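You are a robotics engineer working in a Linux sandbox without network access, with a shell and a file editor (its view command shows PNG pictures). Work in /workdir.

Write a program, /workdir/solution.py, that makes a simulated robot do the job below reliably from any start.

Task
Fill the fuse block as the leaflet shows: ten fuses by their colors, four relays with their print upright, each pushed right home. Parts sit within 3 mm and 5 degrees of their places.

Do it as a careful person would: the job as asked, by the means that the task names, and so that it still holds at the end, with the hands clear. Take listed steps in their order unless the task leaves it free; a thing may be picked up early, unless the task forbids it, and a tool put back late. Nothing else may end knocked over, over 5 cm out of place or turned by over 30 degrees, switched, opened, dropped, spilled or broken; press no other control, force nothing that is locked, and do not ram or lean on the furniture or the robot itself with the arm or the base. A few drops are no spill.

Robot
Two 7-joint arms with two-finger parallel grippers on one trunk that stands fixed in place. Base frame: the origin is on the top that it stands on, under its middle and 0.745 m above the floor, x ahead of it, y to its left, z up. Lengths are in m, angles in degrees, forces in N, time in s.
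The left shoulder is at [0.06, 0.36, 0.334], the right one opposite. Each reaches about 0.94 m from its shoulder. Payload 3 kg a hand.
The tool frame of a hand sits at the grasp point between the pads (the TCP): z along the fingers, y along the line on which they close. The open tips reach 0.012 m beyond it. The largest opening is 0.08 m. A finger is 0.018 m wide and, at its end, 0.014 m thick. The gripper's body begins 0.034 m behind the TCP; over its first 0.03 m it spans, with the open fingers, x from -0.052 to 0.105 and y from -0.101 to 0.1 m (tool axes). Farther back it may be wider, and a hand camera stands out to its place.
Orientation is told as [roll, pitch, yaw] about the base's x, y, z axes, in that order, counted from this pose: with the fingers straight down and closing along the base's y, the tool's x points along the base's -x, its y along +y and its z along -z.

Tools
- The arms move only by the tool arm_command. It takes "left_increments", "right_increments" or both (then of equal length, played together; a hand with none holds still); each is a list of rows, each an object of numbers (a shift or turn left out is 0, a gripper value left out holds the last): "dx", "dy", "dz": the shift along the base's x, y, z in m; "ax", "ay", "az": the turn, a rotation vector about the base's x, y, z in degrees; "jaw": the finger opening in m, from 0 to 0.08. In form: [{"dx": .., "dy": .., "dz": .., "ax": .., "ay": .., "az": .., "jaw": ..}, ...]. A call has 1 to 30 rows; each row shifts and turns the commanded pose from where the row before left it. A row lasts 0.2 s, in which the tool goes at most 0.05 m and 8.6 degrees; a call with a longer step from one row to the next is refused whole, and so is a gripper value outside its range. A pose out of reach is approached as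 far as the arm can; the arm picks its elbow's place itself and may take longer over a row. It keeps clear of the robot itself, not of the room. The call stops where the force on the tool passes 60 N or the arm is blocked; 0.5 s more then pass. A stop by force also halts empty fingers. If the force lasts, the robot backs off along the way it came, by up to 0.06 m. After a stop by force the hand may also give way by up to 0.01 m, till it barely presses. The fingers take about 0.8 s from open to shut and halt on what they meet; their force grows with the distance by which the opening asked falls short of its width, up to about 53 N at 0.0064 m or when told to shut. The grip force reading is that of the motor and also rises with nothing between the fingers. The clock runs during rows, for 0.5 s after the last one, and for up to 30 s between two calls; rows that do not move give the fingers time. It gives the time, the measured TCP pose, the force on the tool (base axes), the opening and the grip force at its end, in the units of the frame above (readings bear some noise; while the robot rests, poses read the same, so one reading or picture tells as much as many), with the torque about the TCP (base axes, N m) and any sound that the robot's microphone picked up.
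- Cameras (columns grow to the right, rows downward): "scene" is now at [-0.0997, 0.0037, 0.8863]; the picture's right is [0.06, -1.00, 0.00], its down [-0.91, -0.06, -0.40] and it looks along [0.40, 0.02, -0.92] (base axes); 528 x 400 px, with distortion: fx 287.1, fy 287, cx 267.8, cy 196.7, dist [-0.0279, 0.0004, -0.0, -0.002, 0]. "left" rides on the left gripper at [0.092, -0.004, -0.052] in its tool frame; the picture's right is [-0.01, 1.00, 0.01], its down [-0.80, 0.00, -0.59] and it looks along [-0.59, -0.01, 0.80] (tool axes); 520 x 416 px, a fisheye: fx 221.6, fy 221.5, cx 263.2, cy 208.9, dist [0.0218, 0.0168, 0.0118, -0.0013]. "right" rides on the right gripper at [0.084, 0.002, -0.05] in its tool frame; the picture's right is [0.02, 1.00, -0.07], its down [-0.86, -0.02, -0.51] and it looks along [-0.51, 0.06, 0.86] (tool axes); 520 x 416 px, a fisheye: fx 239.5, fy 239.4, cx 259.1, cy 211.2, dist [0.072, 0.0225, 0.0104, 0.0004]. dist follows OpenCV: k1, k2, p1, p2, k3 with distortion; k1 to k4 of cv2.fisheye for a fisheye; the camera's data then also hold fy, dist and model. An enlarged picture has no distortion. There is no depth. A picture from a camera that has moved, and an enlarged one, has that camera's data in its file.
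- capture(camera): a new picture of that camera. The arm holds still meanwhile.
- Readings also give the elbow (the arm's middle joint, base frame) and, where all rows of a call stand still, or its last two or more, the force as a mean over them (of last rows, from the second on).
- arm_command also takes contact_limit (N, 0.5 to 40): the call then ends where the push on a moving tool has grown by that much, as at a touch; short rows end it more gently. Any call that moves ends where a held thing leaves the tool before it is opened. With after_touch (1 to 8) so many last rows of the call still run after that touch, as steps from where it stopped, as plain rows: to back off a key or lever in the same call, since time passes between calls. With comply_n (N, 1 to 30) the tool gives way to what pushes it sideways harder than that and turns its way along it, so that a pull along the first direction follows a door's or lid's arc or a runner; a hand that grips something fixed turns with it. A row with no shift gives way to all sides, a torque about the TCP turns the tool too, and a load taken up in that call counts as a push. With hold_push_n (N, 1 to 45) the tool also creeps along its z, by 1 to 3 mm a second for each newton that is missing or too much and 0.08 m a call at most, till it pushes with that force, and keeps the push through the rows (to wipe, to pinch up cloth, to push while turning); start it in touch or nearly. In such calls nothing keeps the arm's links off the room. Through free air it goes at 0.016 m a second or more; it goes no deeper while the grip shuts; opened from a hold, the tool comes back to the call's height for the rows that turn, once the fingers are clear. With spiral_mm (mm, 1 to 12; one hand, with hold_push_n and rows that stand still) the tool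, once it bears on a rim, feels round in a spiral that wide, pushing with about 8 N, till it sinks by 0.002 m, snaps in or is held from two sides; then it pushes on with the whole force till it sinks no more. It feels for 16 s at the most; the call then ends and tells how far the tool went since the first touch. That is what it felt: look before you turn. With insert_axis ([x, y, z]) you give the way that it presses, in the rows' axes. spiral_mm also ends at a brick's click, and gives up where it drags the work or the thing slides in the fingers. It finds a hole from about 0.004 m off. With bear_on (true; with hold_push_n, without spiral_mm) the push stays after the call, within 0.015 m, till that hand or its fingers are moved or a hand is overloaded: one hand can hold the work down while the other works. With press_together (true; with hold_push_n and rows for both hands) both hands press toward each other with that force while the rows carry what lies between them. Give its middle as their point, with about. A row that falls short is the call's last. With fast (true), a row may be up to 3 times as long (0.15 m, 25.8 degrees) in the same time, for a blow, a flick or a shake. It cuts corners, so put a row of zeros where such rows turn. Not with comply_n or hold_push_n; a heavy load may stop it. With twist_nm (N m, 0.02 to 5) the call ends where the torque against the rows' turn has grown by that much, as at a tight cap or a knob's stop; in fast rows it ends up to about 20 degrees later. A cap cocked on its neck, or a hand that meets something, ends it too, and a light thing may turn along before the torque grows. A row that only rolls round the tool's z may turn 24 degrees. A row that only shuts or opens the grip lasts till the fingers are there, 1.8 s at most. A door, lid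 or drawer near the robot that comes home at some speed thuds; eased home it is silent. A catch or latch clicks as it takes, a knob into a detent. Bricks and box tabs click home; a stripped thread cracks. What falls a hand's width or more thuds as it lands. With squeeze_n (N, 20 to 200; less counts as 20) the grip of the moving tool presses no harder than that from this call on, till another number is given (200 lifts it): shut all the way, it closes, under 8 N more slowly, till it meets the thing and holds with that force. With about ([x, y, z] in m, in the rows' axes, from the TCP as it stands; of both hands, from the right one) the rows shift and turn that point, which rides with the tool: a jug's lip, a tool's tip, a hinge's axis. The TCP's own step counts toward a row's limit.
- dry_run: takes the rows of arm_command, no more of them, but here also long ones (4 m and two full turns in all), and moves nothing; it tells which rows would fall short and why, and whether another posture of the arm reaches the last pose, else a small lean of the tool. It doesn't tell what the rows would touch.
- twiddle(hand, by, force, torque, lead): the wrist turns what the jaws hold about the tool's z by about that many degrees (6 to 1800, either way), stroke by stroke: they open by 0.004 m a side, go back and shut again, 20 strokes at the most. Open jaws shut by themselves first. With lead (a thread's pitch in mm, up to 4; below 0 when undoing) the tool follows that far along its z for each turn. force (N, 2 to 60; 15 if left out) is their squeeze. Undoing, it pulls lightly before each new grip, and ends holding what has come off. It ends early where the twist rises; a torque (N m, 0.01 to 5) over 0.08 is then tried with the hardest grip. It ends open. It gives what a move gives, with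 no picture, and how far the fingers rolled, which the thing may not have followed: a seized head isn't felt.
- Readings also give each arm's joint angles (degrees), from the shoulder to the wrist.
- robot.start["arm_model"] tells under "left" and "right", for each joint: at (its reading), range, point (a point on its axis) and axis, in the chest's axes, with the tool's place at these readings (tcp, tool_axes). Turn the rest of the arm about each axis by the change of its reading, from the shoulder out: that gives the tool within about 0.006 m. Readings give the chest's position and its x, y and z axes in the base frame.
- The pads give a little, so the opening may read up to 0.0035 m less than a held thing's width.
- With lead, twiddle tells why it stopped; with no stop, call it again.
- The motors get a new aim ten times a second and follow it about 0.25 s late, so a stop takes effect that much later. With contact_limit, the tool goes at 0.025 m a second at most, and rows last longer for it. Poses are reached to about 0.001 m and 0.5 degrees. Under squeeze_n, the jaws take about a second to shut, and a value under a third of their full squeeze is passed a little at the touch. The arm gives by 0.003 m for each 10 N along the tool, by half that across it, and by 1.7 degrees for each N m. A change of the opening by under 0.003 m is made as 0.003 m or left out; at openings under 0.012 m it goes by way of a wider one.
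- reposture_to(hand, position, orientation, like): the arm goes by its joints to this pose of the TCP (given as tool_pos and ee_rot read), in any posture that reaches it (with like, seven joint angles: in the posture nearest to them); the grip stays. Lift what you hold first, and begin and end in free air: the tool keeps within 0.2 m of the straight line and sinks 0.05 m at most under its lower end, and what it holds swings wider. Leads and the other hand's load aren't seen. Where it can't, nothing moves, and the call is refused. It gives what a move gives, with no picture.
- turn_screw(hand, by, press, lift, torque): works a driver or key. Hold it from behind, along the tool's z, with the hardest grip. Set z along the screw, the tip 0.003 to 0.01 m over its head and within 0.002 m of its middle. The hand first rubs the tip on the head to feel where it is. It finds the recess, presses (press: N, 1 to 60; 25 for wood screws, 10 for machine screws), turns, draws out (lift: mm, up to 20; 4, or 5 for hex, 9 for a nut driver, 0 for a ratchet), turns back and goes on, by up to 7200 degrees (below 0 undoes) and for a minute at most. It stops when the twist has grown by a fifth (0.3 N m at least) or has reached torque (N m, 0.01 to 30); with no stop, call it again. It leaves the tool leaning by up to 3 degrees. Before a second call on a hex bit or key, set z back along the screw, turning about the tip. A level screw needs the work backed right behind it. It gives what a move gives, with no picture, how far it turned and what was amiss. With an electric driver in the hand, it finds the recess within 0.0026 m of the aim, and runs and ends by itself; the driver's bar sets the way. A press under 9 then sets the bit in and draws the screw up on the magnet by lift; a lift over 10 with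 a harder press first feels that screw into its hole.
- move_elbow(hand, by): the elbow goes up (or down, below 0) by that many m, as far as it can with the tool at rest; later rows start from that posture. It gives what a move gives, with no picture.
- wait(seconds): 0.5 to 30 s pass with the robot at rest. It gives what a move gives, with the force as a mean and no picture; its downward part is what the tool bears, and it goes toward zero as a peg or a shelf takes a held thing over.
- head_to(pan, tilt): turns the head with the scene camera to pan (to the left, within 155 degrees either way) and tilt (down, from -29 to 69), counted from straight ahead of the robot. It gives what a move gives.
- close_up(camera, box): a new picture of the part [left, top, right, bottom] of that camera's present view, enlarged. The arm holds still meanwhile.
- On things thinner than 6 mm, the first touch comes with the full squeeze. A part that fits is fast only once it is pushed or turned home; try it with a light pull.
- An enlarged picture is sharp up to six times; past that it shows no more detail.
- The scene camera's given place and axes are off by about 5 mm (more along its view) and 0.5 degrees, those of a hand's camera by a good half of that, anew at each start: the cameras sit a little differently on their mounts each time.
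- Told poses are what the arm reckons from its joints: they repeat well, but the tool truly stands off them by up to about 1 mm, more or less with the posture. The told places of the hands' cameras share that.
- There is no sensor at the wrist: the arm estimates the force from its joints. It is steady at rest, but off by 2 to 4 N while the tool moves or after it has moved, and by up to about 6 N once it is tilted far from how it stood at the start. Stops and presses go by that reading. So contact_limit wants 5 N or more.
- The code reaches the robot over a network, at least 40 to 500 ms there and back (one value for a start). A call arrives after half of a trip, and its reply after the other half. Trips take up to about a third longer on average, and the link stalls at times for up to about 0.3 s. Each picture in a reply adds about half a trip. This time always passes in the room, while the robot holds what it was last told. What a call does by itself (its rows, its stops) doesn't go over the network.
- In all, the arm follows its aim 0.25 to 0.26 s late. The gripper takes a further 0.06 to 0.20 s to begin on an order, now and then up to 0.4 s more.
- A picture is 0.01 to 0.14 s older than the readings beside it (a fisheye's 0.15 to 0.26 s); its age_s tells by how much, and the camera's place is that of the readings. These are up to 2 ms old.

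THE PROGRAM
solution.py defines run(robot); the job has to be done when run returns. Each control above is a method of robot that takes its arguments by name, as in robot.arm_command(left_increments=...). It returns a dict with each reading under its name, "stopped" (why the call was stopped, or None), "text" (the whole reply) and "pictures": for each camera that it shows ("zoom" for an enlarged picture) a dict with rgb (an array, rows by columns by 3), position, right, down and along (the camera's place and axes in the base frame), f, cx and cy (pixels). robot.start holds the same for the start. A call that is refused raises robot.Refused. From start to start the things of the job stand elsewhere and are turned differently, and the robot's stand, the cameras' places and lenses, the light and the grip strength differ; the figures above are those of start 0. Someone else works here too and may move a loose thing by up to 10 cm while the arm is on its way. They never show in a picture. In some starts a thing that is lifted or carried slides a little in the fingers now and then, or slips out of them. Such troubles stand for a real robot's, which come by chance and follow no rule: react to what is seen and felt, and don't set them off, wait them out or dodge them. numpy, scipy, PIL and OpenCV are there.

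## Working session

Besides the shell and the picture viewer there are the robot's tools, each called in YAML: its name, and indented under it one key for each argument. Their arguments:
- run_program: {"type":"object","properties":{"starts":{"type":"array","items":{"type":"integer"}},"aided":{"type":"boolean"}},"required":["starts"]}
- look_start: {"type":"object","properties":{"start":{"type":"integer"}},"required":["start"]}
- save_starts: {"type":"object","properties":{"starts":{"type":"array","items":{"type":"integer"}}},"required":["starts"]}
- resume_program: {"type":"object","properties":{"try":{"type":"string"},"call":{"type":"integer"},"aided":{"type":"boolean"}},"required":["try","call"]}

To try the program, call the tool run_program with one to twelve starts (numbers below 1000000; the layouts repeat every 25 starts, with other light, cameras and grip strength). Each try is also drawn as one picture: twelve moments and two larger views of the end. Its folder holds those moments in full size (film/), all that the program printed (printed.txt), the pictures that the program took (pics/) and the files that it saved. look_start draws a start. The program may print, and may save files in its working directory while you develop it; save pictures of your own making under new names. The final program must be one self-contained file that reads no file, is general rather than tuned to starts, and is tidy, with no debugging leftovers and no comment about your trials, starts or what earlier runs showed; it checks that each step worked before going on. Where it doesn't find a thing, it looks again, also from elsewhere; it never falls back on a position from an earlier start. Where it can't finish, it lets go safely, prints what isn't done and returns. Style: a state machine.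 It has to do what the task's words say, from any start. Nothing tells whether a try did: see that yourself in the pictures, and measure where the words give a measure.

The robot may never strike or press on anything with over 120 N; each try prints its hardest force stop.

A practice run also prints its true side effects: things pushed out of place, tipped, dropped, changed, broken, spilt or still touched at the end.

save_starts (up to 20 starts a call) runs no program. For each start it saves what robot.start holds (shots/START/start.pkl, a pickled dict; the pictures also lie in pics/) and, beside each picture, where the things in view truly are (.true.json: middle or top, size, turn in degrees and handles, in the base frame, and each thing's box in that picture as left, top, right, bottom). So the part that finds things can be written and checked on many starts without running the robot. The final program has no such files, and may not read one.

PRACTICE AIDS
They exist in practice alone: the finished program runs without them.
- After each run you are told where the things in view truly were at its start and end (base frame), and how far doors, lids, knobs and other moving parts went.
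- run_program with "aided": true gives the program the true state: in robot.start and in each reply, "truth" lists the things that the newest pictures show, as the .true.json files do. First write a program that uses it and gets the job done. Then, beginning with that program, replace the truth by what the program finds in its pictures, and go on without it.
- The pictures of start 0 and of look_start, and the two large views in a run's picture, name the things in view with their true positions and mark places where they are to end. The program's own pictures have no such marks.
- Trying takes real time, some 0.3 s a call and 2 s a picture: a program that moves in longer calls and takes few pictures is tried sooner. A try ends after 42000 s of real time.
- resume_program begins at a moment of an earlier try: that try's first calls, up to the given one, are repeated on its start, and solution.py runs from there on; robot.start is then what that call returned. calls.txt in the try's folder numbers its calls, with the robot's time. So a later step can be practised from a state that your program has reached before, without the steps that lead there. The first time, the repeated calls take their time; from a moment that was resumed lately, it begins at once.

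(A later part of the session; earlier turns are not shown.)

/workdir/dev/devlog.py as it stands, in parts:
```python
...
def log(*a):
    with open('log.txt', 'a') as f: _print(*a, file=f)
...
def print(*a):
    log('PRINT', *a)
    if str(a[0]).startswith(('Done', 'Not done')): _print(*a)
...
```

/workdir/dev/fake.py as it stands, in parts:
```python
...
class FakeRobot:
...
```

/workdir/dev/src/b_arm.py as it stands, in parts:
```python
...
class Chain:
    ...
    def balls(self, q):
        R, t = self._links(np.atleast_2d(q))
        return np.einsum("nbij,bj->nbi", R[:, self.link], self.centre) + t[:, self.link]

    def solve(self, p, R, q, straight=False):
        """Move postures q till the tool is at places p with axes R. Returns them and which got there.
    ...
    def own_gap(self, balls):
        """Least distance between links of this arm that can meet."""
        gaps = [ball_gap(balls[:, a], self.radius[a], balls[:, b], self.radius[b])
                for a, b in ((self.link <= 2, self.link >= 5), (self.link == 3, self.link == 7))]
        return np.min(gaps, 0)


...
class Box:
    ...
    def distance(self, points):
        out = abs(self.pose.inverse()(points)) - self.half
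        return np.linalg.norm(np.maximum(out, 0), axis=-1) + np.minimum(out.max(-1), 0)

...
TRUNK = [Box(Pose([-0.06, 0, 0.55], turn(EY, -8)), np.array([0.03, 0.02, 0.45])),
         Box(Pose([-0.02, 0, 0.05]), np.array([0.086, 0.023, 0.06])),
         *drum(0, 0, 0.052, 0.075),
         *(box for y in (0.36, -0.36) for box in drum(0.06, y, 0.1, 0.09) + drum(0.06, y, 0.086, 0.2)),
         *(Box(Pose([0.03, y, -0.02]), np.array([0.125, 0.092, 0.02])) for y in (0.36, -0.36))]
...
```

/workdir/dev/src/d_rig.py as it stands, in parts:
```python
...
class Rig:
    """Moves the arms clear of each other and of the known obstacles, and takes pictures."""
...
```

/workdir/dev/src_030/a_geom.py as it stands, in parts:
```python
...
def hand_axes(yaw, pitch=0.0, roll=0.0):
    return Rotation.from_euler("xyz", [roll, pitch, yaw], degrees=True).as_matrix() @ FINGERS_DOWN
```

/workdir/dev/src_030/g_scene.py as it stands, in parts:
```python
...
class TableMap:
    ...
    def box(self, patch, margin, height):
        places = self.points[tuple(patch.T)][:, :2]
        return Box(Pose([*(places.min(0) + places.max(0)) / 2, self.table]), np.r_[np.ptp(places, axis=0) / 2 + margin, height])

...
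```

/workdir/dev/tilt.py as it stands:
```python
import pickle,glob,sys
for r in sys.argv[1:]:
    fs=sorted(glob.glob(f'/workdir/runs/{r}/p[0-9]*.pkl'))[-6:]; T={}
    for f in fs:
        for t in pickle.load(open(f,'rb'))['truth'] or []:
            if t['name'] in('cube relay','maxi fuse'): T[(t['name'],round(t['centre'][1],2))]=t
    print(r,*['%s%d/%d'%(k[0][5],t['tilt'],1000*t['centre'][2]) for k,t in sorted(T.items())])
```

```bash
cd /workdir/dev; cat > chk.py <<'EOF'
import sys,glob,re
for d in sorted(sum((glob.glob(f'/workdir/runs/{a}*') for a in sys.argv[1:] if a[0]!='-'),[])):
    L=open(d+'/log.txt').read().split('\n'); ev=[]; n=0; st=''
    code=dict(SURVEY='S',DRAG='D',PICK='p',LAY='L',HAND_OVER='h',INSERT='I',PRESS='!',INSPECT='?',RECOVER='R',FIND_BLOCK='B',FIND_LEAFLETS='F',READ_LEAFLET='r')
    notes=[]; ent=[]; seat=[]
    for l in L:
        m=re.match(r'\s+#(\d+)',l)
        if m: n=m[1]
        if l.startswith('=='): st=l.split()[1]; ev.append(' ' if st=='CHOOSE' else code.get(st,''))
        elif l.startswith('TROUBLE'): notes.append(f'#{n} '+l[8:110])
        elif l.startswith('ENTERED'): ent.append(l.split()[1])
        elif l.startswith('INSERTED False'): notes.append(f'#{n} '+l)
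        elif l.startswith('SEAT '): seat.append((float(l.split('left ')[1].split()[0]),float(l.rstrip(' ]').split()[-1].split('[')[-1])))
        elif m and re.search(r'passed|thud|pop|blocked|fall short|left the|out of reach|crack| N\b',l): notes.append(f'#{n} {st} '+re.sub(r'.*\] ','',l).replace('hand would fall short','short').replace('out of reach, approached as far as the arm can','oor')[:130].strip())
    print(d.split('/')[-1],''.join(ev)); print('  entered',*ent,'| seat min score %.2f heights %.1f..%.1f'%(min(s for s,_ in seat),min(h for _,h in seat),max(h for _,h in seat)) if seat else '', 'refused',sum('REFUSED' in l for l in L))
    for x in notes[:12]: print('   ',x)
EOF
python chk.py 031; python tilt.py 031_start101 031_start103 031_start104 031_start105
```

```text
031_start101 FBrS pL phI! pL pS phI! pLS phI! pRSS pLSS phI! D phI phI pI pI pI phI phI pL phI pI pI ?
  entered 11.7 7.5 7.6 6.9 8.6 11.1 10.3 11.2 10.4 5.8 11.4 9.6 9.5 10.6 | seat min score 0.51 heights -0.5..2.1 refused 6
    #232 PRESS stopped in row 3 (right hand): the force on the tool passed its limit at 68 N
    #609 PICK stopped in row 6 (right hand): the held thing left the tool
    #611 PICK the relay has left the fingers
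031_start103 FBrSS pL DS pL pL phI! phI! phI! phIL pI! phI phI pL phI phI phI pL pL phI phI pI pIRL pL phI phI ?
  entered 4.5 6.4 4.7 5.3 8.3 9.7 8.3 7.8 8.9 7.4 7.2 8.3 10.1 8.8 | seat min score 0.53 heights -1.6..-0.1 refused 7
    #1143 INSERT the fuse has slid in the fingers
031_start104 FBrSRS pL phI! phI! phI! pR D pR D pL pL pL pL pIRLRSRS phI! p p pL D p D phI phI phI pI phI pL pLRS phI phI pL phI pI pI ?
  entered 5.6 6.4 6.6 5.9 7.2 6.7 6.4 6.6 7.6 7.2 8.0 6.8 6.6 7.2 | seat min score 0.58 heights -0.1..1.6 refused 5
    #130 SURVEY the left arm has no clear way
    #193 SURVEY the left forearm leant on something, up to 22 N
    #325 PRESS stopped in row 2 (right hand): the force on the tool passed its limit at 62 N
    #423 INSERT stopped in row 4 (right hand): the force on the tool passed its limit at 60 N
    #461 PICK #461 dry left short: row 3 (row 3: the arm would meet the other arm; short by 0.012 m and 0.0 degrees; another posture of the a
    #463 PICK #463 dry left short: row 3 (row 3: the arm would meet the other arm; short by 0.012 m and 0.0 degrees; another posture of the a
    #465 PICK #465 dry left short: row 3 (row 3: the arm would meet the other arm; short by 0.012 m and 0.0 degrees; another posture of the a
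    #465 PICK the left arm would fall short
    #491 PICK #491 dry left short: row 2, 3 (row 2: the arm would meet the other arm; short by 0.025 m and 0.0 degrees; another posture of th
    #493 PICK #493 dry left short: row 2, 3 (row 2: the arm would meet the other arm; short by 0.025 m and 0.0 degrees; another posture of th
    #495 PICK #495 dry left short: row 2, 3 (row 2: the arm would meet the other arm; short by 0.025 m and 0.0 degrees; another posture of th
    #495 PICK the left arm would fall short
031_start105 FBrS pL phI! pI! phI! pL phI! pI pI phI pL phI phI pL phI phI pI phI phI ?
  entered 4.7 4.1 5.4 4.1 8.2 10.6 11.9 11.9 11.6 12.5 11.6 10.8 11.5 8.4 | seat min score 0.56 heights -0.1..1.8 refused 0
    #227 INSERT heard: snap | stopped in row 3 (right hand): the force on the tool passed its limit at 60 N
031_start101 r0/35 r0/35 r0/35 r0/35 f1/33 f1/33 f1/33 f0/33 f1/34 f0/33 f0/34 f1/34 f2/33 f0/33
031_start103 r0/37 r0/37 r0/37 r0/37 f2/35 f0/35 f0/34 f0/35 f0/34 f1/35 f0/34 f0/35 f1/34 f1/35
031_start104 r0/40 r0/40 r0/40 r0/40 f1/38 f0/38 f2/38 f1/38 f1/38 f1/38 f1/38 f1/38 f1/38 f0/38
031_start105 r0/43 r0/43 r0/43 r0/43 f1/41 f0/40 f0/40 f0/40 f0/41 f0/42 f2/41 f0/41 f0/41 f0/40
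```

```bash
cd /workdir/runs/031_start104; grep -n -E "TROUBLE|leant" log.txt | cut -c1-170; grep -E "^   #(18[5-9]|19[0-9]) |^STUDY" log.txt | grep -B4 -A6 "#193" | cut -c1-220
```

```text
164:TROUBLE SURVEY the left arm has no clear way
252:   #193 317.0 arm_c l [0.04, 0.1338, 0.1446] [9.8, -8.3, -75.9] 0.08 [0.1, -0.7, -1.3] [60, -6, 52, 158, 161, -25, -125]  the left forearm leant on something, up to 2
601:TROUBLE PICK the left arm would fall short
642:TROUBLE PICK the left arm would fall short
867:TROUBLE INSERT the relay has slid in the fingers
873:TROUBLE LAY the left arm stopped on its way: stopped (left hand): the held thing left the tool; the commanded pose is now the measured one
953:TROUBLE SURVEY the left arm has no clear way
1677:TROUBLE LAY the right arm stopped on its way: stopped (right hand): the held thing left the tool; the commanded pose is now the measured one
   #189 309.6 repos l [0.1769, 0.0312, 0.1507] [0.2, -25.0, -98.1] 0.08 [-0.8, -0.7, -0.3] [81, -12, 0, 167, 85, 7, -101] dq 1 
   #190 311.4 repos l [0.1234, 0.0522, 0.1474] [4.4, -21.0, -85.9] 0.08 [-0.4, -1.4, -0.3] [98, -8, 0, 163, 118, -9, -107] dq 1 
   #191 312.7 repos l [0.0851, 0.0857, 0.1441] [7.0, -15.6, -80.7] 0.08 [0.5, 0.0, 1.3] [107, -6, 0, 162, 134, -18, -108] dq 1 
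   #192 314.8 arm_c l [0.0633, 0.1089, 0.1434] [8.4, -12.2, -78.4] 0.08 [2.3, 0.6, -0.5] [89, -5, 21, 160, 147, -22, -116]  
   #193 317.0 arm_c l [0.04, 0.1338, 0.1446] [9.8, -8.3, -75.9] 0.08 [0.1, -0.7, -1.3] [60, -6, 52, 158, 161, -25, -125]  the left forearm leant on something, up to 22 N
   #194 close_up left [181, 142, 324, 285] wall 341 cpu 77
STUDY fuse [ 0.0786  0.081  -0.0038] [-0.05  1.    0.  ] score 0.69 hue 47 sat 0.61 False 3
   #195 320.8 repos l [0.1952, 0.0768, 0.3354] [34.9, -37.8, -98.1] 0.08 [-0.2, -0.3, 0.4] [76, -41, 18, 164, 128, -26, -129] dq 4 
   #196 323.6 repos l [0.502, 0.2327, 0.4669] [10.1, -67.3, -45.4] 0.08 [0.6, 0.1, 0.7] [6, -38, 11, 151, 95, 20, -100] dq 0 
   #197 327.0 repos l [0.3946, 0.6444, 0.5156] [-28.9, -50.9, 24.3] 0.08 [2.9, 1.0, 1.3] [-56, -35, 0, 139, 58, 64, -68] dq 4 
   #198 329.4 repos l [0.3006, 0.6199, 0.3599] [0.0, -0.2, 0.0] 0.08 [1.8, 0.3, -0.3] [-37, -36, -8, 148, -5, 67, -42] dq 1 
```

```bash
cd /workdir/runs; grep -c "leant" 0*/log.txt | grep -v ":0"; grep -h "leant" 0*/log.txt | cut -c1-250; grep -B8 -A3 "#232 " 031_start101/log.txt | cut -c1-150
```

```text
031_start104/log.txt:1
   #193 317.0 arm_c l [0.04, 0.1338, 0.1446] [9.8, -8.3, -75.9] 0.08 [0.1, -0.7, -1.3] [60, -6, 52, 158, 161, -25, -125]  the left forearm leant on something, up to 22 N
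   #224 337.9 arm_c r [0.3988, -0.379, 0.0652] [-0.1, -0.1, 6.2] 0.0 [-0.9, 4.5, 16.4] [-5, 5, 1, 165, -1, 8, -8]  
   #225 339.1 arm_c r [0.3988, -0.379, 0.0652] [-0.1, -0.1, 6.2] 0.0 [-2.6, 4.3, 22.3] [-5, 5, 1, 165, -1, 8, -8]  
   #226 340.2 arm_c r [0.3988, -0.379, 0.0652] [-0.1, -0.1, 6.2] 0.0 [-5.4, 0.7, 28.5] [-5, 5, 1, 165, -1, 8, -8]  
   #227 341.4 arm_c r [0.3987, -0.379, 0.0652] [-0.1, -0.2, 6.2] 0.0 [-3.5, 3.2, 33.3] [-5, 5, 1, 166, -1, 8, -8]  
   #228 342.5 arm_c r [0.3987, -0.379, 0.0652] [-0.1, -0.3, 6.2] 0.0 [-2.4, 2.2, 38.2] [-5, 5, 1, 166, -1, 7, -8]  
   #229 343.7 arm_c r [0.3987, -0.379, 0.0652] [-0.1, -0.3, 6.2] 0.0 [-3.1, 6.5, 43.8] [-5, 5, 1, 166, -1, 7, -8]  
   #230 344.8 arm_c r [0.3987, -0.379, 0.0652] [-0.2, -0.4, 6.2] 0.0 [-3.2, 1.5, 49.1] [-5, 5, 1, 166, -1, 7, -8]  
   #231 346.0 arm_c r [0.3987, -0.379, 0.0652] [-0.2, -0.4, 6.3] 0.0 [-3.9, 6.1, 54.9] [-5, 5, 1, 166, -1, 7, -8]  
   #232 347.0 arm_c r [0.3992, -0.3778, 0.0654] [-0.1, -0.3, 6.4] 0.0004 [2.2, 5.1, 6.7] [-5, 5, 1, 166, -1, 7, -8]  stopped in row 3 (right hand): th
   #233 347.7 arm_c r [0.3991, -0.3778, 0.0654] [-0.1, -0.4, 6.3] 0.0004 [2.6, 4.9, 6.7] [-5, 5, 1, 166, -1, 7, -8]  
   #234 349.1 arm_c r [0.3985, -0.3792, 0.1234] [-0.2, -0.5, 6.2] 0.0 [2.5, 1.0, -1.7] [-5, -8, 2, 167, 0, 20, -9]  
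== CHOOSE relay 1 from the left
```

```bash
cd /workdir/dev; cat > t37.py <<'EOF'
from fake import *
rig=Rig(FakeRobot('031_start104')); c=rig.chain['left']
for q in ([98,-8,0,163,118,-9,-107],[107,-6,0,162,134,-18,-108],[89,-5,21,160,147,-22,-116],[60,-6,52,158,161,-25,-125]):
    b=c.balls(np.array(q,float)+0.5*np.sign(q))[0]; m=c.link>=3
    print(q,'own %.3f'%c.own_gap(b[None])[0],[(i,'%.3f'%(box.distance(b[m])-c.radius[m]).min(),int(c.link[m][(box.distance(b[m])-c.radius[m]).argmin()]),b[m][(box.distance(b[m])-c.radius[m]).argmin()].round(2)) for i,box in enumerate(TRUNK[:3])])
EOF
python t37.py; grep -A3 "#191 " ../runs/031_start104/log.txt | cut -c1-300; grep -h REFUSED ../runs/031*/log.txt | sed 's/.*refused: //; s/.orientation.*like//' | cut -c1-170
```

```text
[98, -8, 0, 163, 118, -9, -107] own 0.077 [(0, '0.017', 7, array([0.04, 0.06, 0.19])), (1, '0.035', 7, array([0.09, 0.04, 0.15])), (2, '0.073', 7, array([0.09, 0.04, 0.15]))]
[107, -6, 0, 162, 134, -18, -108] own 0.080 [(0, '0.019', 6, array([-0.02,  0.1 ,  0.34])), (1, '0.052', 7, array([0.05, 0.08, 0.14])), (2, '0.080', 7, array([0.05, 0.08, 0.14]))]
[89, -5, 21, 160, 147, -22, -116] own 0.064 [(0, '0.014', 6, array([-0.04,  0.09,  0.34])), (1, '0.072', 7, array([0.03, 0.1 , 0.14])), (2, '0.096', 7, array([0.03, 0.1 , 0.14]))]
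[60, -6, 52, 158, 161, -25, -125] own 0.059 [(0, '0.008', 6, array([-0.06,  0.08,  0.34])), (1, '0.089', 7, array([0.01, 0.12, 0.14])), (2, '0.112', 7, array([0.01, 0.12, 0.14]))]
   #191 312.7 repos l [0.0851, 0.0857, 0.1441] [7.0, -15.6, -80.7] 0.08 [0.5, 0.0, 1.3] [107, -6, 0, 162, 134, -18, -108] dq 1 
   REFUSED reposture_to reposture_to was refused: it found no way there; nothing moved {'position': [0.041, 0.134, 0.144], 'orientation': [9.738, -8.231, -75.838], 'like': [117.351, -4.157, -0.892, 160.251, 150.918, -27.088, -112.285]}
   REFUSED reposture_to reposture_to was refused: it found no way there; nothing moved {'position': [0.064, 0.108, 0.143], 'orientation': [8.225, -12.121, -78.158], 'like': [112.845, -5.175, -0.881, 161.19, 142.574, -22.835, -110.757]}
   #192 314.8 arm_c l [0.0633, 0.1089, 0.1434] [8.4, -12.2, -78.4] 0.08 [2.3, 0.6, -0.5] [89, -5, 21, 160, 147, -22, -116]  
it found no way there; nothing moved {'position': [0.211, -0.143, 0.124], ': [124.158, 17.167, -79.481, 151.969, -144.372, -29.923, -16.738]}
it found no way there; nothing moved {'position': [0.209, -0.143, 0.125], ': [-18.852, 20.134, 86.066, 154.004, 138.028, -30.5, 44.452]}
it found no way there; nothing moved {'position': [0.466, -0.386, 0.149], ': [-20.537, -3.116, 7.07, 160.141, -67.214, 3.352, -33.987]}
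it found no way there; nothing moved {'position': [0.466, -0.386, 0.149], ': [-20.537, -3.116, 7.07, 160.141, -67.214, 3.352, -33.987]}
it found no way there; nothing moved {'position': [0.487, -0.408, 0.148], ': [-16.862, -0.036, 1.584, 156.172, -67.404, 4.528, -37.742]}
it found no way there; nothing moved {'position': [0.487, -0.408, 0.148], ': [-16.862, -0.036, 1.584, 156.172, -67.404, 4.528, -37.742]}
it found no way there; nothing moved {'position': [0.299, -0.171, 0.141], ': [77.871, 31.483, -9.32, 101.695, -9.271, 68.204, 19.363]}
it found no way there; nothing moved {'position': [0.299, -0.171, 0.141], ': [77.871, 31.483, -9.32, 101.695, -9.271, 68.204, 19.363]}
it found no way there; nothing moved {'position': [0.299, -0.171, 0.141], ': [77.871, 31.483, -9.32, 101.695, -9.271, 68.204, 19.363]}
it found no way there; nothing moved {'position': [0.117, 0.106, 0.126], ': [51.786, 4.26, 8.003, 153.06, -153.251, -25.678, 65.362]}
it found no way there; nothing moved {'position': [0.117, 0.106, 0.126], ': [51.786, 4.26, 8.003, 153.06, -153.251, -25.678, 65.362]}
it found no way there; nothing moved {'position': [0.498, -0.186, 0.187], ': [-9.538, -1.584, 31.453, 159.275, -0.272, -6.325, -80.746]}
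it found no way there; nothing moved {'position': [0.349, 0.104, 0.155], ': [-13.818, 39.098, 64.507, 147.038, -0.992, -15.845, -53.758]}
it found no way there; nothing moved {'position': [0.041, 0.134, 0.144], ': [117.351, -4.157, -0.892, 160.251, 150.918, -27.088, -112.285]}
it found no way there; nothing moved {'position': [0.041, 0.134, 0.144], ': [117.351, -4.157, -0.892, 160.251, 150.918, -27.088, -112.285]}
it found no way there; nothing moved {'position': [0.041, 0.134, 0.144], ': [117.351, -4.157, -0.892, 160.251, 150.918, -27.088, -112.285]}
it found no way there; nothing moved {'position': [0.064, 0.108, 0.143], ': [112.845, -5.175, -0.881, 161.19, 142.574, -22.835, -110.757]}
it found no way there; nothing moved {'position': [0.041, 0.134, 0.144], ': [117.351, -4.157, -0.892, 160.251, 150.918, -27.088, -112.285]}
```

View /workdir/runs/031_start104/film.png

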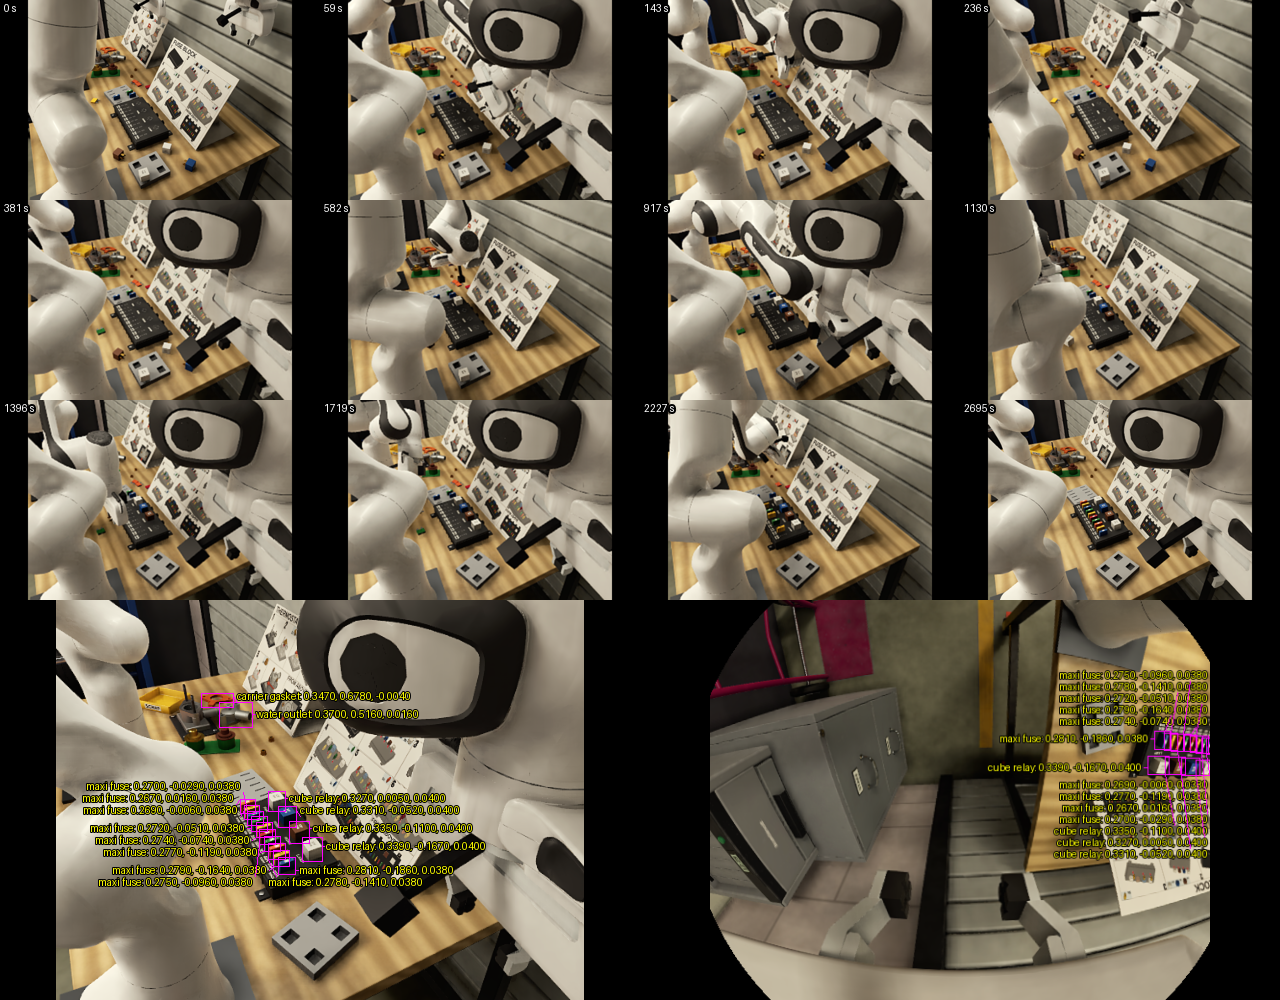

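```bash
cd /workdir/runs/031_start104; awk 'NR>=585 && NR<=1700' log.txt | grep -E "^(PLAN|TROUBLE|CONFIRM|== (DRAG|SURVEY))|#(460|462|464|490) " | cut -c1-150 | head -70
```

```text
PLAN relay 4 from the left  fit left 1.0 [ 0.227 -0.342  0.023] [0. 0. 0.]
   #460 752.3 repos l [0.3382, -0.3294, 0.1261] [-0.1, -11.9, 177.0] 0.0 [-0.1, 0.8, -0.8] [37, 63, 46, 66, -32, 70, -103] dq 0 
   #462 754.0 repos l [0.3386, -0.3297, 0.1262] [0.0, -12.0, 177.1] 0.0 [0.9, -0.1, -0.8] [49, 55, 24, 67, -10, 65, -112] dq 0 
   #464 755.6 repos l [0.3383, -0.3293, 0.1263] [-0.3, -12.2, 177.1] 0.0 [-0.6, 0.8, 0.7] [38, 63, 46, 65, -31, 70, -103] dq 0 
TROUBLE PICK the left arm would fall short
PLAN relay 4 from the left  pinch left 2.6 [ 0.227 -0.342  0.023] [ 0.013 -0.022  0.   ]
== DRAG relay 4 from the left
CONFIRM 0.60 0.20 [-1.8  0.6  0. ]
PLAN relay 4 from the left  fit left 1.8 [ 0.239 -0.362  0.023] [0. 0. 0.]
   #490 834.5 repos l [0.3399, -0.3639, 0.1244] [0.1, 0.0, 177.5] 0.0 [1.1, 1.8, 0.4] [42, 69, 51, 58, -49, 72, -96] dq 3 
TROUBLE PICK the left arm would fall short
PLAN relay 4 from the left  pinch left 2.4 [ 0.239 -0.362  0.023] [0.025 0.    0.   ]
== DRAG relay 4 from the left
CONFIRM 0.58 0.12 [-3.1 -1.1  0. ]
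PLAN relay 4 from the left  fit left 1.1 [ 0.264 -0.362  0.023] [0. 0. 0.]
CONFIRM 0.59 0.24 [-1.8  0.5  0. ]
PLAN relay 4 from the left  fit left 0.4 [ 0.161 -0.144  0.017] [0. 0. 0.]
CONFIRM 0.66 0.45 [-0.5 -0.6  0. ]
PLAN relay 4 from the left  fit left 0.4 [ 0.161 -0.145  0.016] [0. 0. 0.]
CONFIRM 0.67 0.50 [-0.5 -0.4  0. ]
PLAN relay 4 from the left  fit left 0.4 [ 0.16  -0.144  0.016] [0. 0. 0.]
CONFIRM 0.67 0.27 [-0.9 -1.5  0. ]
PLAN relay 4 from the left  fit left 0.4 [ 0.16  -0.144  0.016] [0. 0. 0.]
CONFIRM 0.66 0.54 [ 0.1 -0.6  0. ]
TROUBLE INSERT the relay has slid in the fingers
TROUBLE LAY the left arm stopped on its way: stopped (left hand): the held thing left the tool; the commanded pose is now the measured one
== SURVEY relay 4 from the left
TROUBLE SURVEY the left arm has no clear way
== SURVEY relay 4 from the left
PLAN relay 4 from the left  fit left 0.5 [ 0.197 -0.146  0.006] [0. 0. 0.]
CONFIRM 0.55 0.36 [ 0.2 -0.6  0. ]
PLAN fuse 2 from the left  move right 5.5 [ 0.079  0.081 -0.004] [0. 0. 0.]
CONFIRM 0.59 0.24 [-1.8 -1.1  0. ]
PLAN fuse 2 from the left  move right 5.7 [ 0.076  0.074 -0.004] [0. 0. 0.]
CONFIRM 0.68 0.51 [ 0.7 -0.8  0. ]
PLAN fuse 2 from the left  move right 5.4 [ 0.109  0.094 -0.004] [0. 0. 0.]
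CONFIRM 0.75 0.51 [-0.9 -0.4  0. ]
PLAN fuse 2 from the left  pinch right 7.3 [ 0.078  0.058 -0.003] [0.013 0.022 0.   ]
== DRAG fuse 2 from the left
CONFIRM 0.66 0.53 [-0.6 -0.4  0. ]
PLAN fuse 2 from the left  move left 6.9 [ 0.085  0.078 -0.004] [0. 0. 0.]
CONFIRM 0.67 0.57 [0.6 0.3 0. ]
PLAN fuse 2 from the left  pinch right 4.5 [ 0.086  0.071 -0.004] [0.025 0.043 0.   ]
== DRAG fuse 2 from the left
CONFIRM 0.66 0.62 [ 0.3 -0.2  0. ]
PLAN fuse 2 from the left  fit right 2.0 [ 0.112  0.107 -0.003] [0. 0. 0.]
CONFIRM 0.71 0.70 [0.1 0.  0. ]
PLAN fuse 5 from the left  fit right 0.8 [ 0.161  0.151 -0.004] [0. 0. 0.]
CONFIRM 0.73 0.71 [-0.2  0.2  0. ]
PLAN fuse 9 from the left  fit right 0.9 [ 0.16   0.066 -0.004] [0. 0. 0.]
CONFIRM 0.67 0.66 [-0.2  0.1  0. ]
PLAN fuse 4 from the left  fit left 0.7 [0.322 0.113 0.021] [0. 0. 0.]
CONFIRM 0.76 0.74 [-0.  -0.2  0. ]
PLAN fuse 7 from the left  fit left 1.5 [ 0.146 -0.065 -0.003] [0. 0. 0.]
CONFIRM 0.66 0.56 [-0.2  0.4  0. ]
PLAN fuse 1 from the left  move right 4.1 [ 0.386  0.232 -0.004] [0. 0. 0.]
CONFIRM 0.64 0.37 [-0.2  1.2  0. ]
PLAN fuse 1 from the left  move right 4.2 [ 0.393  0.201 -0.004] [0. 0. 0.]
CONFIRM 0.70 0.66 [-0.4 -0.3  0. ]
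TROUBLE LAY the right arm stopped on its way: stopped (right hand): the held thing left the tool; the commanded pose is now the measured one
== SURVEY fuse 1 from the left
```

```bash
cd /workdir/runs/031_start104; grep ^CAL log.txt | cut -c1-330; awk 'NR>=668 && NR<=875' log.txt | grep -E "^(PLAN|TROUBLE|CONFIRM|==|STUDY)|GRIP.*\*" | cut -c1-150 | head -70
```

```text
CAL 5 [ 0.2742 -0.0846  0.0329] -0.008269138206539843 1.0216102044024213 0.00010794607796403681 [(array([-0.,  0.,  0.]), array([ 0., -0.,  0.])), (array([-0.0034,  0.003 , -0.0043]), array([ 0.34, -0.08,  0.06]))]
CAL 5 [ 0.2739 -0.0847  0.0328] -0.008444582882736952 1.0244005805696983 0.00017242783361086673 [(array([ 0.0022, -0.0008, -0.0028]), array([-0.35,  0.15,  0.21])), (array([-0.0032,  0.0029, -0.0049]), array([ 0.34, -0.1 ,  0.07]))]
STUDY relay [ 0.2643 -0.3623  0.0232] [0. 0. 1.] score 0.61 hue -157 sat 0.01 True 3
== CHOOSE relay 4 from the left
PLAN relay 4 from the left  fit left 1.1 [ 0.264 -0.362  0.023] [0. 0. 0.]
== PICK relay 4 from the left
CONFIRM 0.59 0.24 [-1.8  0.5  0. ]
  GRIP 0.59 [ 0.5 -0.8 -1.2] [-0.1 -0.8  0.7] *
== LAY relay 4 from the left
STUDY relay [ 0.161  -0.1444  0.0167] [-0.  0.  1.] score 0.62 hue -155 sat 0.02 True 3
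== CHOOSE relay 4 from the left
PLAN relay 4 from the left  fit left 0.4 [ 0.161 -0.144  0.017] [0. 0. 0.]
== PICK relay 4 from the left
CONFIRM 0.66 0.45 [-0.5 -0.6  0. ]
  GRIP 0.60 [ 0.2 -0.4 -0.6] [-0.2  0.6  0.3] *
== LAY relay 4 from the left
STUDY relay [ 0.1608 -0.1451  0.016 ] [0. 0. 1.] score 0.61 hue -149 sat 0.02 True 3
== CHOOSE relay 4 from the left
PLAN relay 4 from the left  fit left 0.4 [ 0.161 -0.145  0.016] [0. 0. 0.]
== PICK relay 4 from the left
CONFIRM 0.67 0.50 [-0.5 -0.4  0. ]
  GRIP 0.63 [-0.4 -0.2 -0.3] [-0.3  0.9 -0.1] *
== LAY relay 4 from the left
STUDY relay [ 0.1599 -0.1443  0.0159] [ 0. -0.  1.] score 0.55 hue -147 sat 0.03 True 3
== CHOOSE relay 4 from the left
PLAN relay 4 from the left  fit left 0.4 [ 0.16  -0.144  0.016] [0. 0. 0.]
== PICK relay 4 from the left
CONFIRM 0.67 0.27 [-0.9 -1.5  0. ]
  GRIP 0.65 [ 0.5 -0.5 -1.7] [-0.3  1.3  0.5] *
== LAY relay 4 from the left
STUDY relay [ 0.1599 -0.1441  0.0161] [-0.  0.  1.] score 0.59 hue -153 sat 0.02 True 3
== CHOOSE relay 4 from the left
PLAN relay 4 from the left  fit left 0.4 [ 0.16  -0.144  0.016] [0. 0. 0.]
== PICK relay 4 from the left
CONFIRM 0.66 0.54 [ 0.1 -0.6  0. ]
  GRIP 0.61 [-1.5 -0.9  1.1] [-0.8  3.5 -0.3] *
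== INSERT relay 4 from the left
  GRIP 0.56 [ 1.7  0.7 -2.2] [ 0.6 -2.1  0.7] *
TROUBLE INSERT the relay has slid in the fingers
== RECOVER relay 4 from the left
== LAY relay 4 from the left
TROUBLE LAY the left arm stopped on its way: stopped (left hand): the held thing left the tool; the commanded pose is now the measured one
== RECOVER relay 4 from the left
```

```bash
cd /workdir/runs/031_start104; n=$(grep -n "move right 5.5" log.txt | cut -d: -f1); awk -v n=$n 'NR>=n && NR<=n+290' log.txt | grep -E "^(PLAN|TROUBLE|CONFIRM|== LAY|STUDY)|GRIP.*\*|arm_c . \[[0-9.]+, [-0-9.]+, 0.0[0-2]" | sed -E 's/\[[-0-9, ]+\] +$//; s/from the left//' | cut -c1-130 | head -52; grep -n -A12 "^def fuse_shape" /workdir/dev/src/f_parts.py
```

```text
PLAN fuse 2   move right 5.5 [ 0.079  0.081 -0.004] [0. 0. 0.]
CONFIRM 0.59 0.24 [-1.8 -1.1  0. ]
   #872 1503.9 arm_c r [0.0771, 0.074, 0.0082] [-0.2, -27.1, -178.0] 0.0466 [0.7, 0.0, -0.8] 
   #873 1505.9 arm_c r [0.0771, 0.0739, 0.0086] [-0.3, -27.1, -177.9] 0.021 [-0.4, -0.6, -0.3] 
   #874 1507.4 arm_c r [0.0771, 0.0739, 0.0086] [-0.3, -27.1, -177.9] 0.047 [-0.6, -0.7, -0.4] 
STUDY fuse [ 0.0762  0.0741 -0.0038] [-0.04  1.    0.  ] score 0.66 hue 48 sat 0.61 False 3
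PLAN fuse 2   move right 5.7 [ 0.076  0.074 -0.004] [0. 0. 0.]
CONFIRM 0.68 0.51 [ 0.7 -0.8  0. ]
   #896 1551.0 arm_c r [0.0771, 0.067, 0.0077] [-0.2, 27.1, 2.0] 0.047 [0.9, -0.5, -1.2] 
   #897 1552.7 arm_c r [0.0777, 0.067, 0.0084] [-0.1, 27.1, 2.1] 0.021 [1.5, 0.2, 1.0] 
   #898 1554.1 arm_c r [0.0775, 0.0669, 0.0074] [-0.1, 27.1, 2.1] 0.0471 [0.0, 0.2, -0.5] 
STUDY fuse [ 0.078   0.0584 -0.0034] [-0.02  1.    0.  ] score 0.71 hue 47 sat 0.58 False 3
PLAN fuse 2   move right 5.4 [ 0.109  0.094 -0.004] [0. 0. 0.]
CONFIRM 0.75 0.51 [-0.9 -0.4  0. ]
   #921 1597.5 arm_c r [0.1101, 0.0876, 0.0048] [-0.1, 0.0, -166.3] 0.047 [1.3, 0.8, 0.9] 
   #922 1599.5 arm_c r [0.1101, 0.0876, 0.0049] [-0.1, 0.0, -166.3] 0.0339 [1.3, 0.7, 1.0] 
  GRIP 0.67 [-0.2  0.4 -1.9] [-0.4  0.9  0.6] *
== LAY fuse 2 
   #931 1613.2 arm_c r [0.1666, 0.0657, 0.0057] [-0.5, -0.9, -89.8] 0.0339 [0.5, -0.1, 0.3] 
   #932 1614.5 arm_c r [0.1665, 0.0655, 0.0056] [-0.5, -0.9, -89.8] 0.0449 [0.5, -0.2, 0.3] 
STUDY fuse [ 0.1602  0.0658 -0.0041] [-1.  0. -0.] score 0.64 hue 47 sat 0.60 False 3
PLAN fuse 2   pinch right 7.3 [ 0.078  0.058 -0.003] [0.013 0.022 0.   ]
CONFIRM 0.66 0.53 [-0.6 -0.4  0. ]
   #954 1684.6 arm_c r [0.0803, 0.0525, 0.0082] [0.0, -30.8, -166.9] 0.0512 [0.4, -1.4, 0.3] 
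   #955 1686.6 arm_c r [0.0803, 0.0526, 0.0084] [0.0, -30.8, -167.0] 0.0342 [0.9, -1.9, 0.5] 
   #956 1688.7 arm_c r [0.0929, 0.0741, 0.0107] [0.0, -30.8, -167.0] 0.0342 [1.0, -0.5, -0.6] 
   #957 1690.0 arm_c r [0.093, 0.0741, 0.0107] [0.0, -30.8, -167.0] 0.0512 [1.0, -0.5, -0.5] 
STUDY fuse [ 0.0855  0.0778 -0.004 ] [-0.25  0.97  0.  ] score 0.72 hue 47 sat 0.64 False 3
PLAN fuse 2   move left 6.9 [ 0.085  0.078 -0.004] [0. 0. 0.]
CONFIRM 0.67 0.57 [0.6 0.3 0. ]
   #978 1727.3 arm_c l [0.0881, 0.0716, 0.0082] [0.2, 42.0, 14.2] 0.0472 [1.1, 0.4, 1.0] 
   #979 1728.7 arm_c l [0.0879, 0.0718, 0.008] [0.2, 42.0, 14.2] 0.021 [1.7, 0.8, 1.3] 
   #980 1730.2 arm_c l [0.0879, 0.0718, 0.0079] [0.2, 42.0, 14.2] 0.047 [1.6, 0.6, 1.0] 
STUDY fuse [ 0.0859  0.0712 -0.0035] [-0.24  0.97  0.  ] score 0.68 hue 48 sat 0.64 False 3
PLAN fuse 2   pinch right 4.5 [ 0.086  0.071 -0.004] [0.025 0.043 0.   ]
CONFIRM 0.66 0.62 [ 0.3 -0.2  0. ]
   #999 1793.7 arm_c r [0.0918, 0.0651, 0.0085] [0.0, 32.9, -1.2] 0.0512 [0.9, -2.7, 0.7] 
   #1000 1796.4 arm_c r [0.0921, 0.0652, 0.0087] [0.0, 32.9, -1.2] 0.0241 [1.7, -1.2, -0.1] 
   #1001 1799.6 arm_c r [0.1167, 0.1079, 0.0109] [0.0, 32.9, -1.2] 0.024 [0.7, -1.3, 0.1] 
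   #1002 1801.1 arm_c r [0.1165, 0.1078, 0.0107] [0.0, 32.9, -1.2] 0.051 [0.6, -1.3, 0.1] 
STUDY fuse [ 0.1118  0.1073 -0.0034] [-0.16  0.99  0.  ] score 0.69 hue 47 sat 0.66 False 3
PLAN fuse 2   fit right 2.0 [ 0.112  0.107 -0.003] [0. 0. 0.]
CONFIRM 0.71 0.70 [0.1 0.  0. ]
   #1024 1838.9 arm_c r [0.1138, 0.096, 0.006] [0.1, 0.1, 99.7] 0.0415 [0.8, 1.1, 1.7] 
   #1025 1840.4 arm_c r [0.1135, 0.0962, 0.0058] [0.1, 0.1, 99.7] 0.0288 [0.9, 0.9, 1.3] 
  GRIP 0.64 [-0.5  0.  -0.5] [0.4 0.2 0.6] *
  GRIP 0.63 [-0.2  0.7 -0.1] [-0.1 -0.9 -0.9] *
  GRIP 0.73 [-0.5 -0.7 -0.1] [-0.3  1.  -0.4] *
PLAN fuse 5   fit right 0.8 [ 0.161  0.151 -0.004] [0. 0. 0.]
CONFIRM 0.73 0.71 [-0.2  0.2  0. ]
   #1070 1915.2 arm_c r [0.1692, 0.1448, 0.0049] [0.0, 0.0, 140.7] 0.0418 [1.2, 1.5, 0.5] 
   #1071 1916.7 arm_c r [0.1694, 0.1448, 0.005] [0.0, 0.0, 141.1] 0.0288 [0.5, 1.3, 0.2] 
53:def fuse_shape(scale):
54-    return Shape("fuse", (4.45, 14.6, 10.8), 0.4, [[(0, y - 4), (0, y + 4)] for y in (-8.2, 8.2)], 12.7, scale)
55-
56-
57-def relay_shape(scale):
58-    pins = [[(x, y - 3.15), (x, y + 3.15)] for x, y in ((-8.4, 0), (8.4, 0), (0, -6.4))] + [[(-3.15, 8.6), (3.15, 8.6)]]
59-    return Shape("relay", (14, 14, 12.75), 0.2, pins, 11.5, scale)
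60-
61-
62-def edge_field(image):
63-    """Edges as vectors of twice their normal's angle, of length about 1 on any clear edge."""
64-    logs = np.log(blur(image, 0.8) + 12)
65-    light = logs.mean(-1, keepdims=True)
```

```bash
cd /workdir/dev; grep -A14 "fit left 1.1 . 0.264" ../runs/031_start104/log.txt | grep arm_c | cut -c1-140 | head -3; grep "repos r" ../runs/031_start104/log.txt | awk '$1>"#450" && $1<"#490"' | tail -1; cat > t37.py <<'EOF'
from fake import *
rig=Rig(FakeRobot('031_start104')); c=rig.chain['left']; m=rig.chain['right']; mb=m.balls(rig.parked['right'])[0]; print(rig.parked['right'])
for q,p,e in (([37,63,46,66,-32,70,-103],[0.237,-0.340,0.126],[0,-12,177]),([49,55,24,67,-10,65,-112],[0.237,-0.340,0.126],[0,-12,177]),([42,69,51,58,-49,72,-96],[0.264,-0.362,0.1244],[0,0,177.5])):
    q,ok=c.solve(np.array([p]),hand_axes(*e[::-1])[None],np.array([q],float),True); b=c.balls(q)[0]
    G=np.linalg.norm(b[:,None]-mb,axis=-1)-c.radius[:,None]-m.radius
    for L in (5,6,7):
        g=np.where((c.link==L)[:,None],G,9); i,j=np.unravel_index(g.argmin(),g.shape); print(ok,L,'%.3f'%g.min(),b[i].round(3),c.radius[i],m.link[j],mb[j].round(3))
EOF
python t37.py
```

```text
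   #523 919.7 arm_c l [0.2648, -0.3616, 0.1253] [0.0, -11.8, 177.9] 0.0409 [0.5, -0.5, -1.2] [43, 65, 49, 65, -34, 69, -96]  
   #525 921.2 arm_c l [0.2621, -0.3614, 0.0742] [0.0, -11.9, 177.8] 0.0409 [1.0, 0.5, -0.6] [43, 70, 49, 64, -38, 66, -95]  
   #526 924.2 arm_c l [0.2628, -0.3619, 0.0289] [-0.1, -12.0, 177.8] 0.0409 [0.5, 0.6, -0.1] [45, 74, 47, 61, -39, 64, -96]  
   #488 827.6 repos r [0.3002, -0.6203, 0.3591] [0.0, 0.2, 0.0] 0.0347 [-0.1, 0.7, 0.2] [-37, -36, -8, 148, -5, 67, -42] dq 1 
[-37.1233 -36.7506  -8.9148 148.664   -5.7471  67.8549 -42.1337]
[ True] 5 0.143 [ 0.351 -0.253  0.314] 0.05 2 [ 0.099 -0.308  0.334]
[ True] 6 0.065 [ 0.278 -0.254  0.33 ] 0.056 2 [ 0.099 -0.308  0.334]
[ True] 7 0.068 [ 0.27  -0.342  0.283] 0.048 2 [ 0.099 -0.308  0.334]
[ True] 5 0.129 [ 0.334 -0.241  0.318] 0.05 2 [ 0.099 -0.308  0.334]
[ True] 6 0.049 [ 0.262 -0.256  0.333] 0.056 2 [ 0.099 -0.308  0.334]
[ True] 7 0.068 [ 0.27  -0.342  0.283] 0.048 2 [ 0.099 -0.308  0.334]
[ True] 5 0.133 [ 0.347 -0.281  0.331] 0.05 2 [ 0.099 -0.308  0.334]
[ True] 6 0.054 [ 0.272 -0.274  0.331] 0.056 2 [ 0.099 -0.308  0.334]
[ True] 7 0.060 [ 0.264 -0.362  0.324] 0.048 2 [ 0.099 -0.308  0.334]
```

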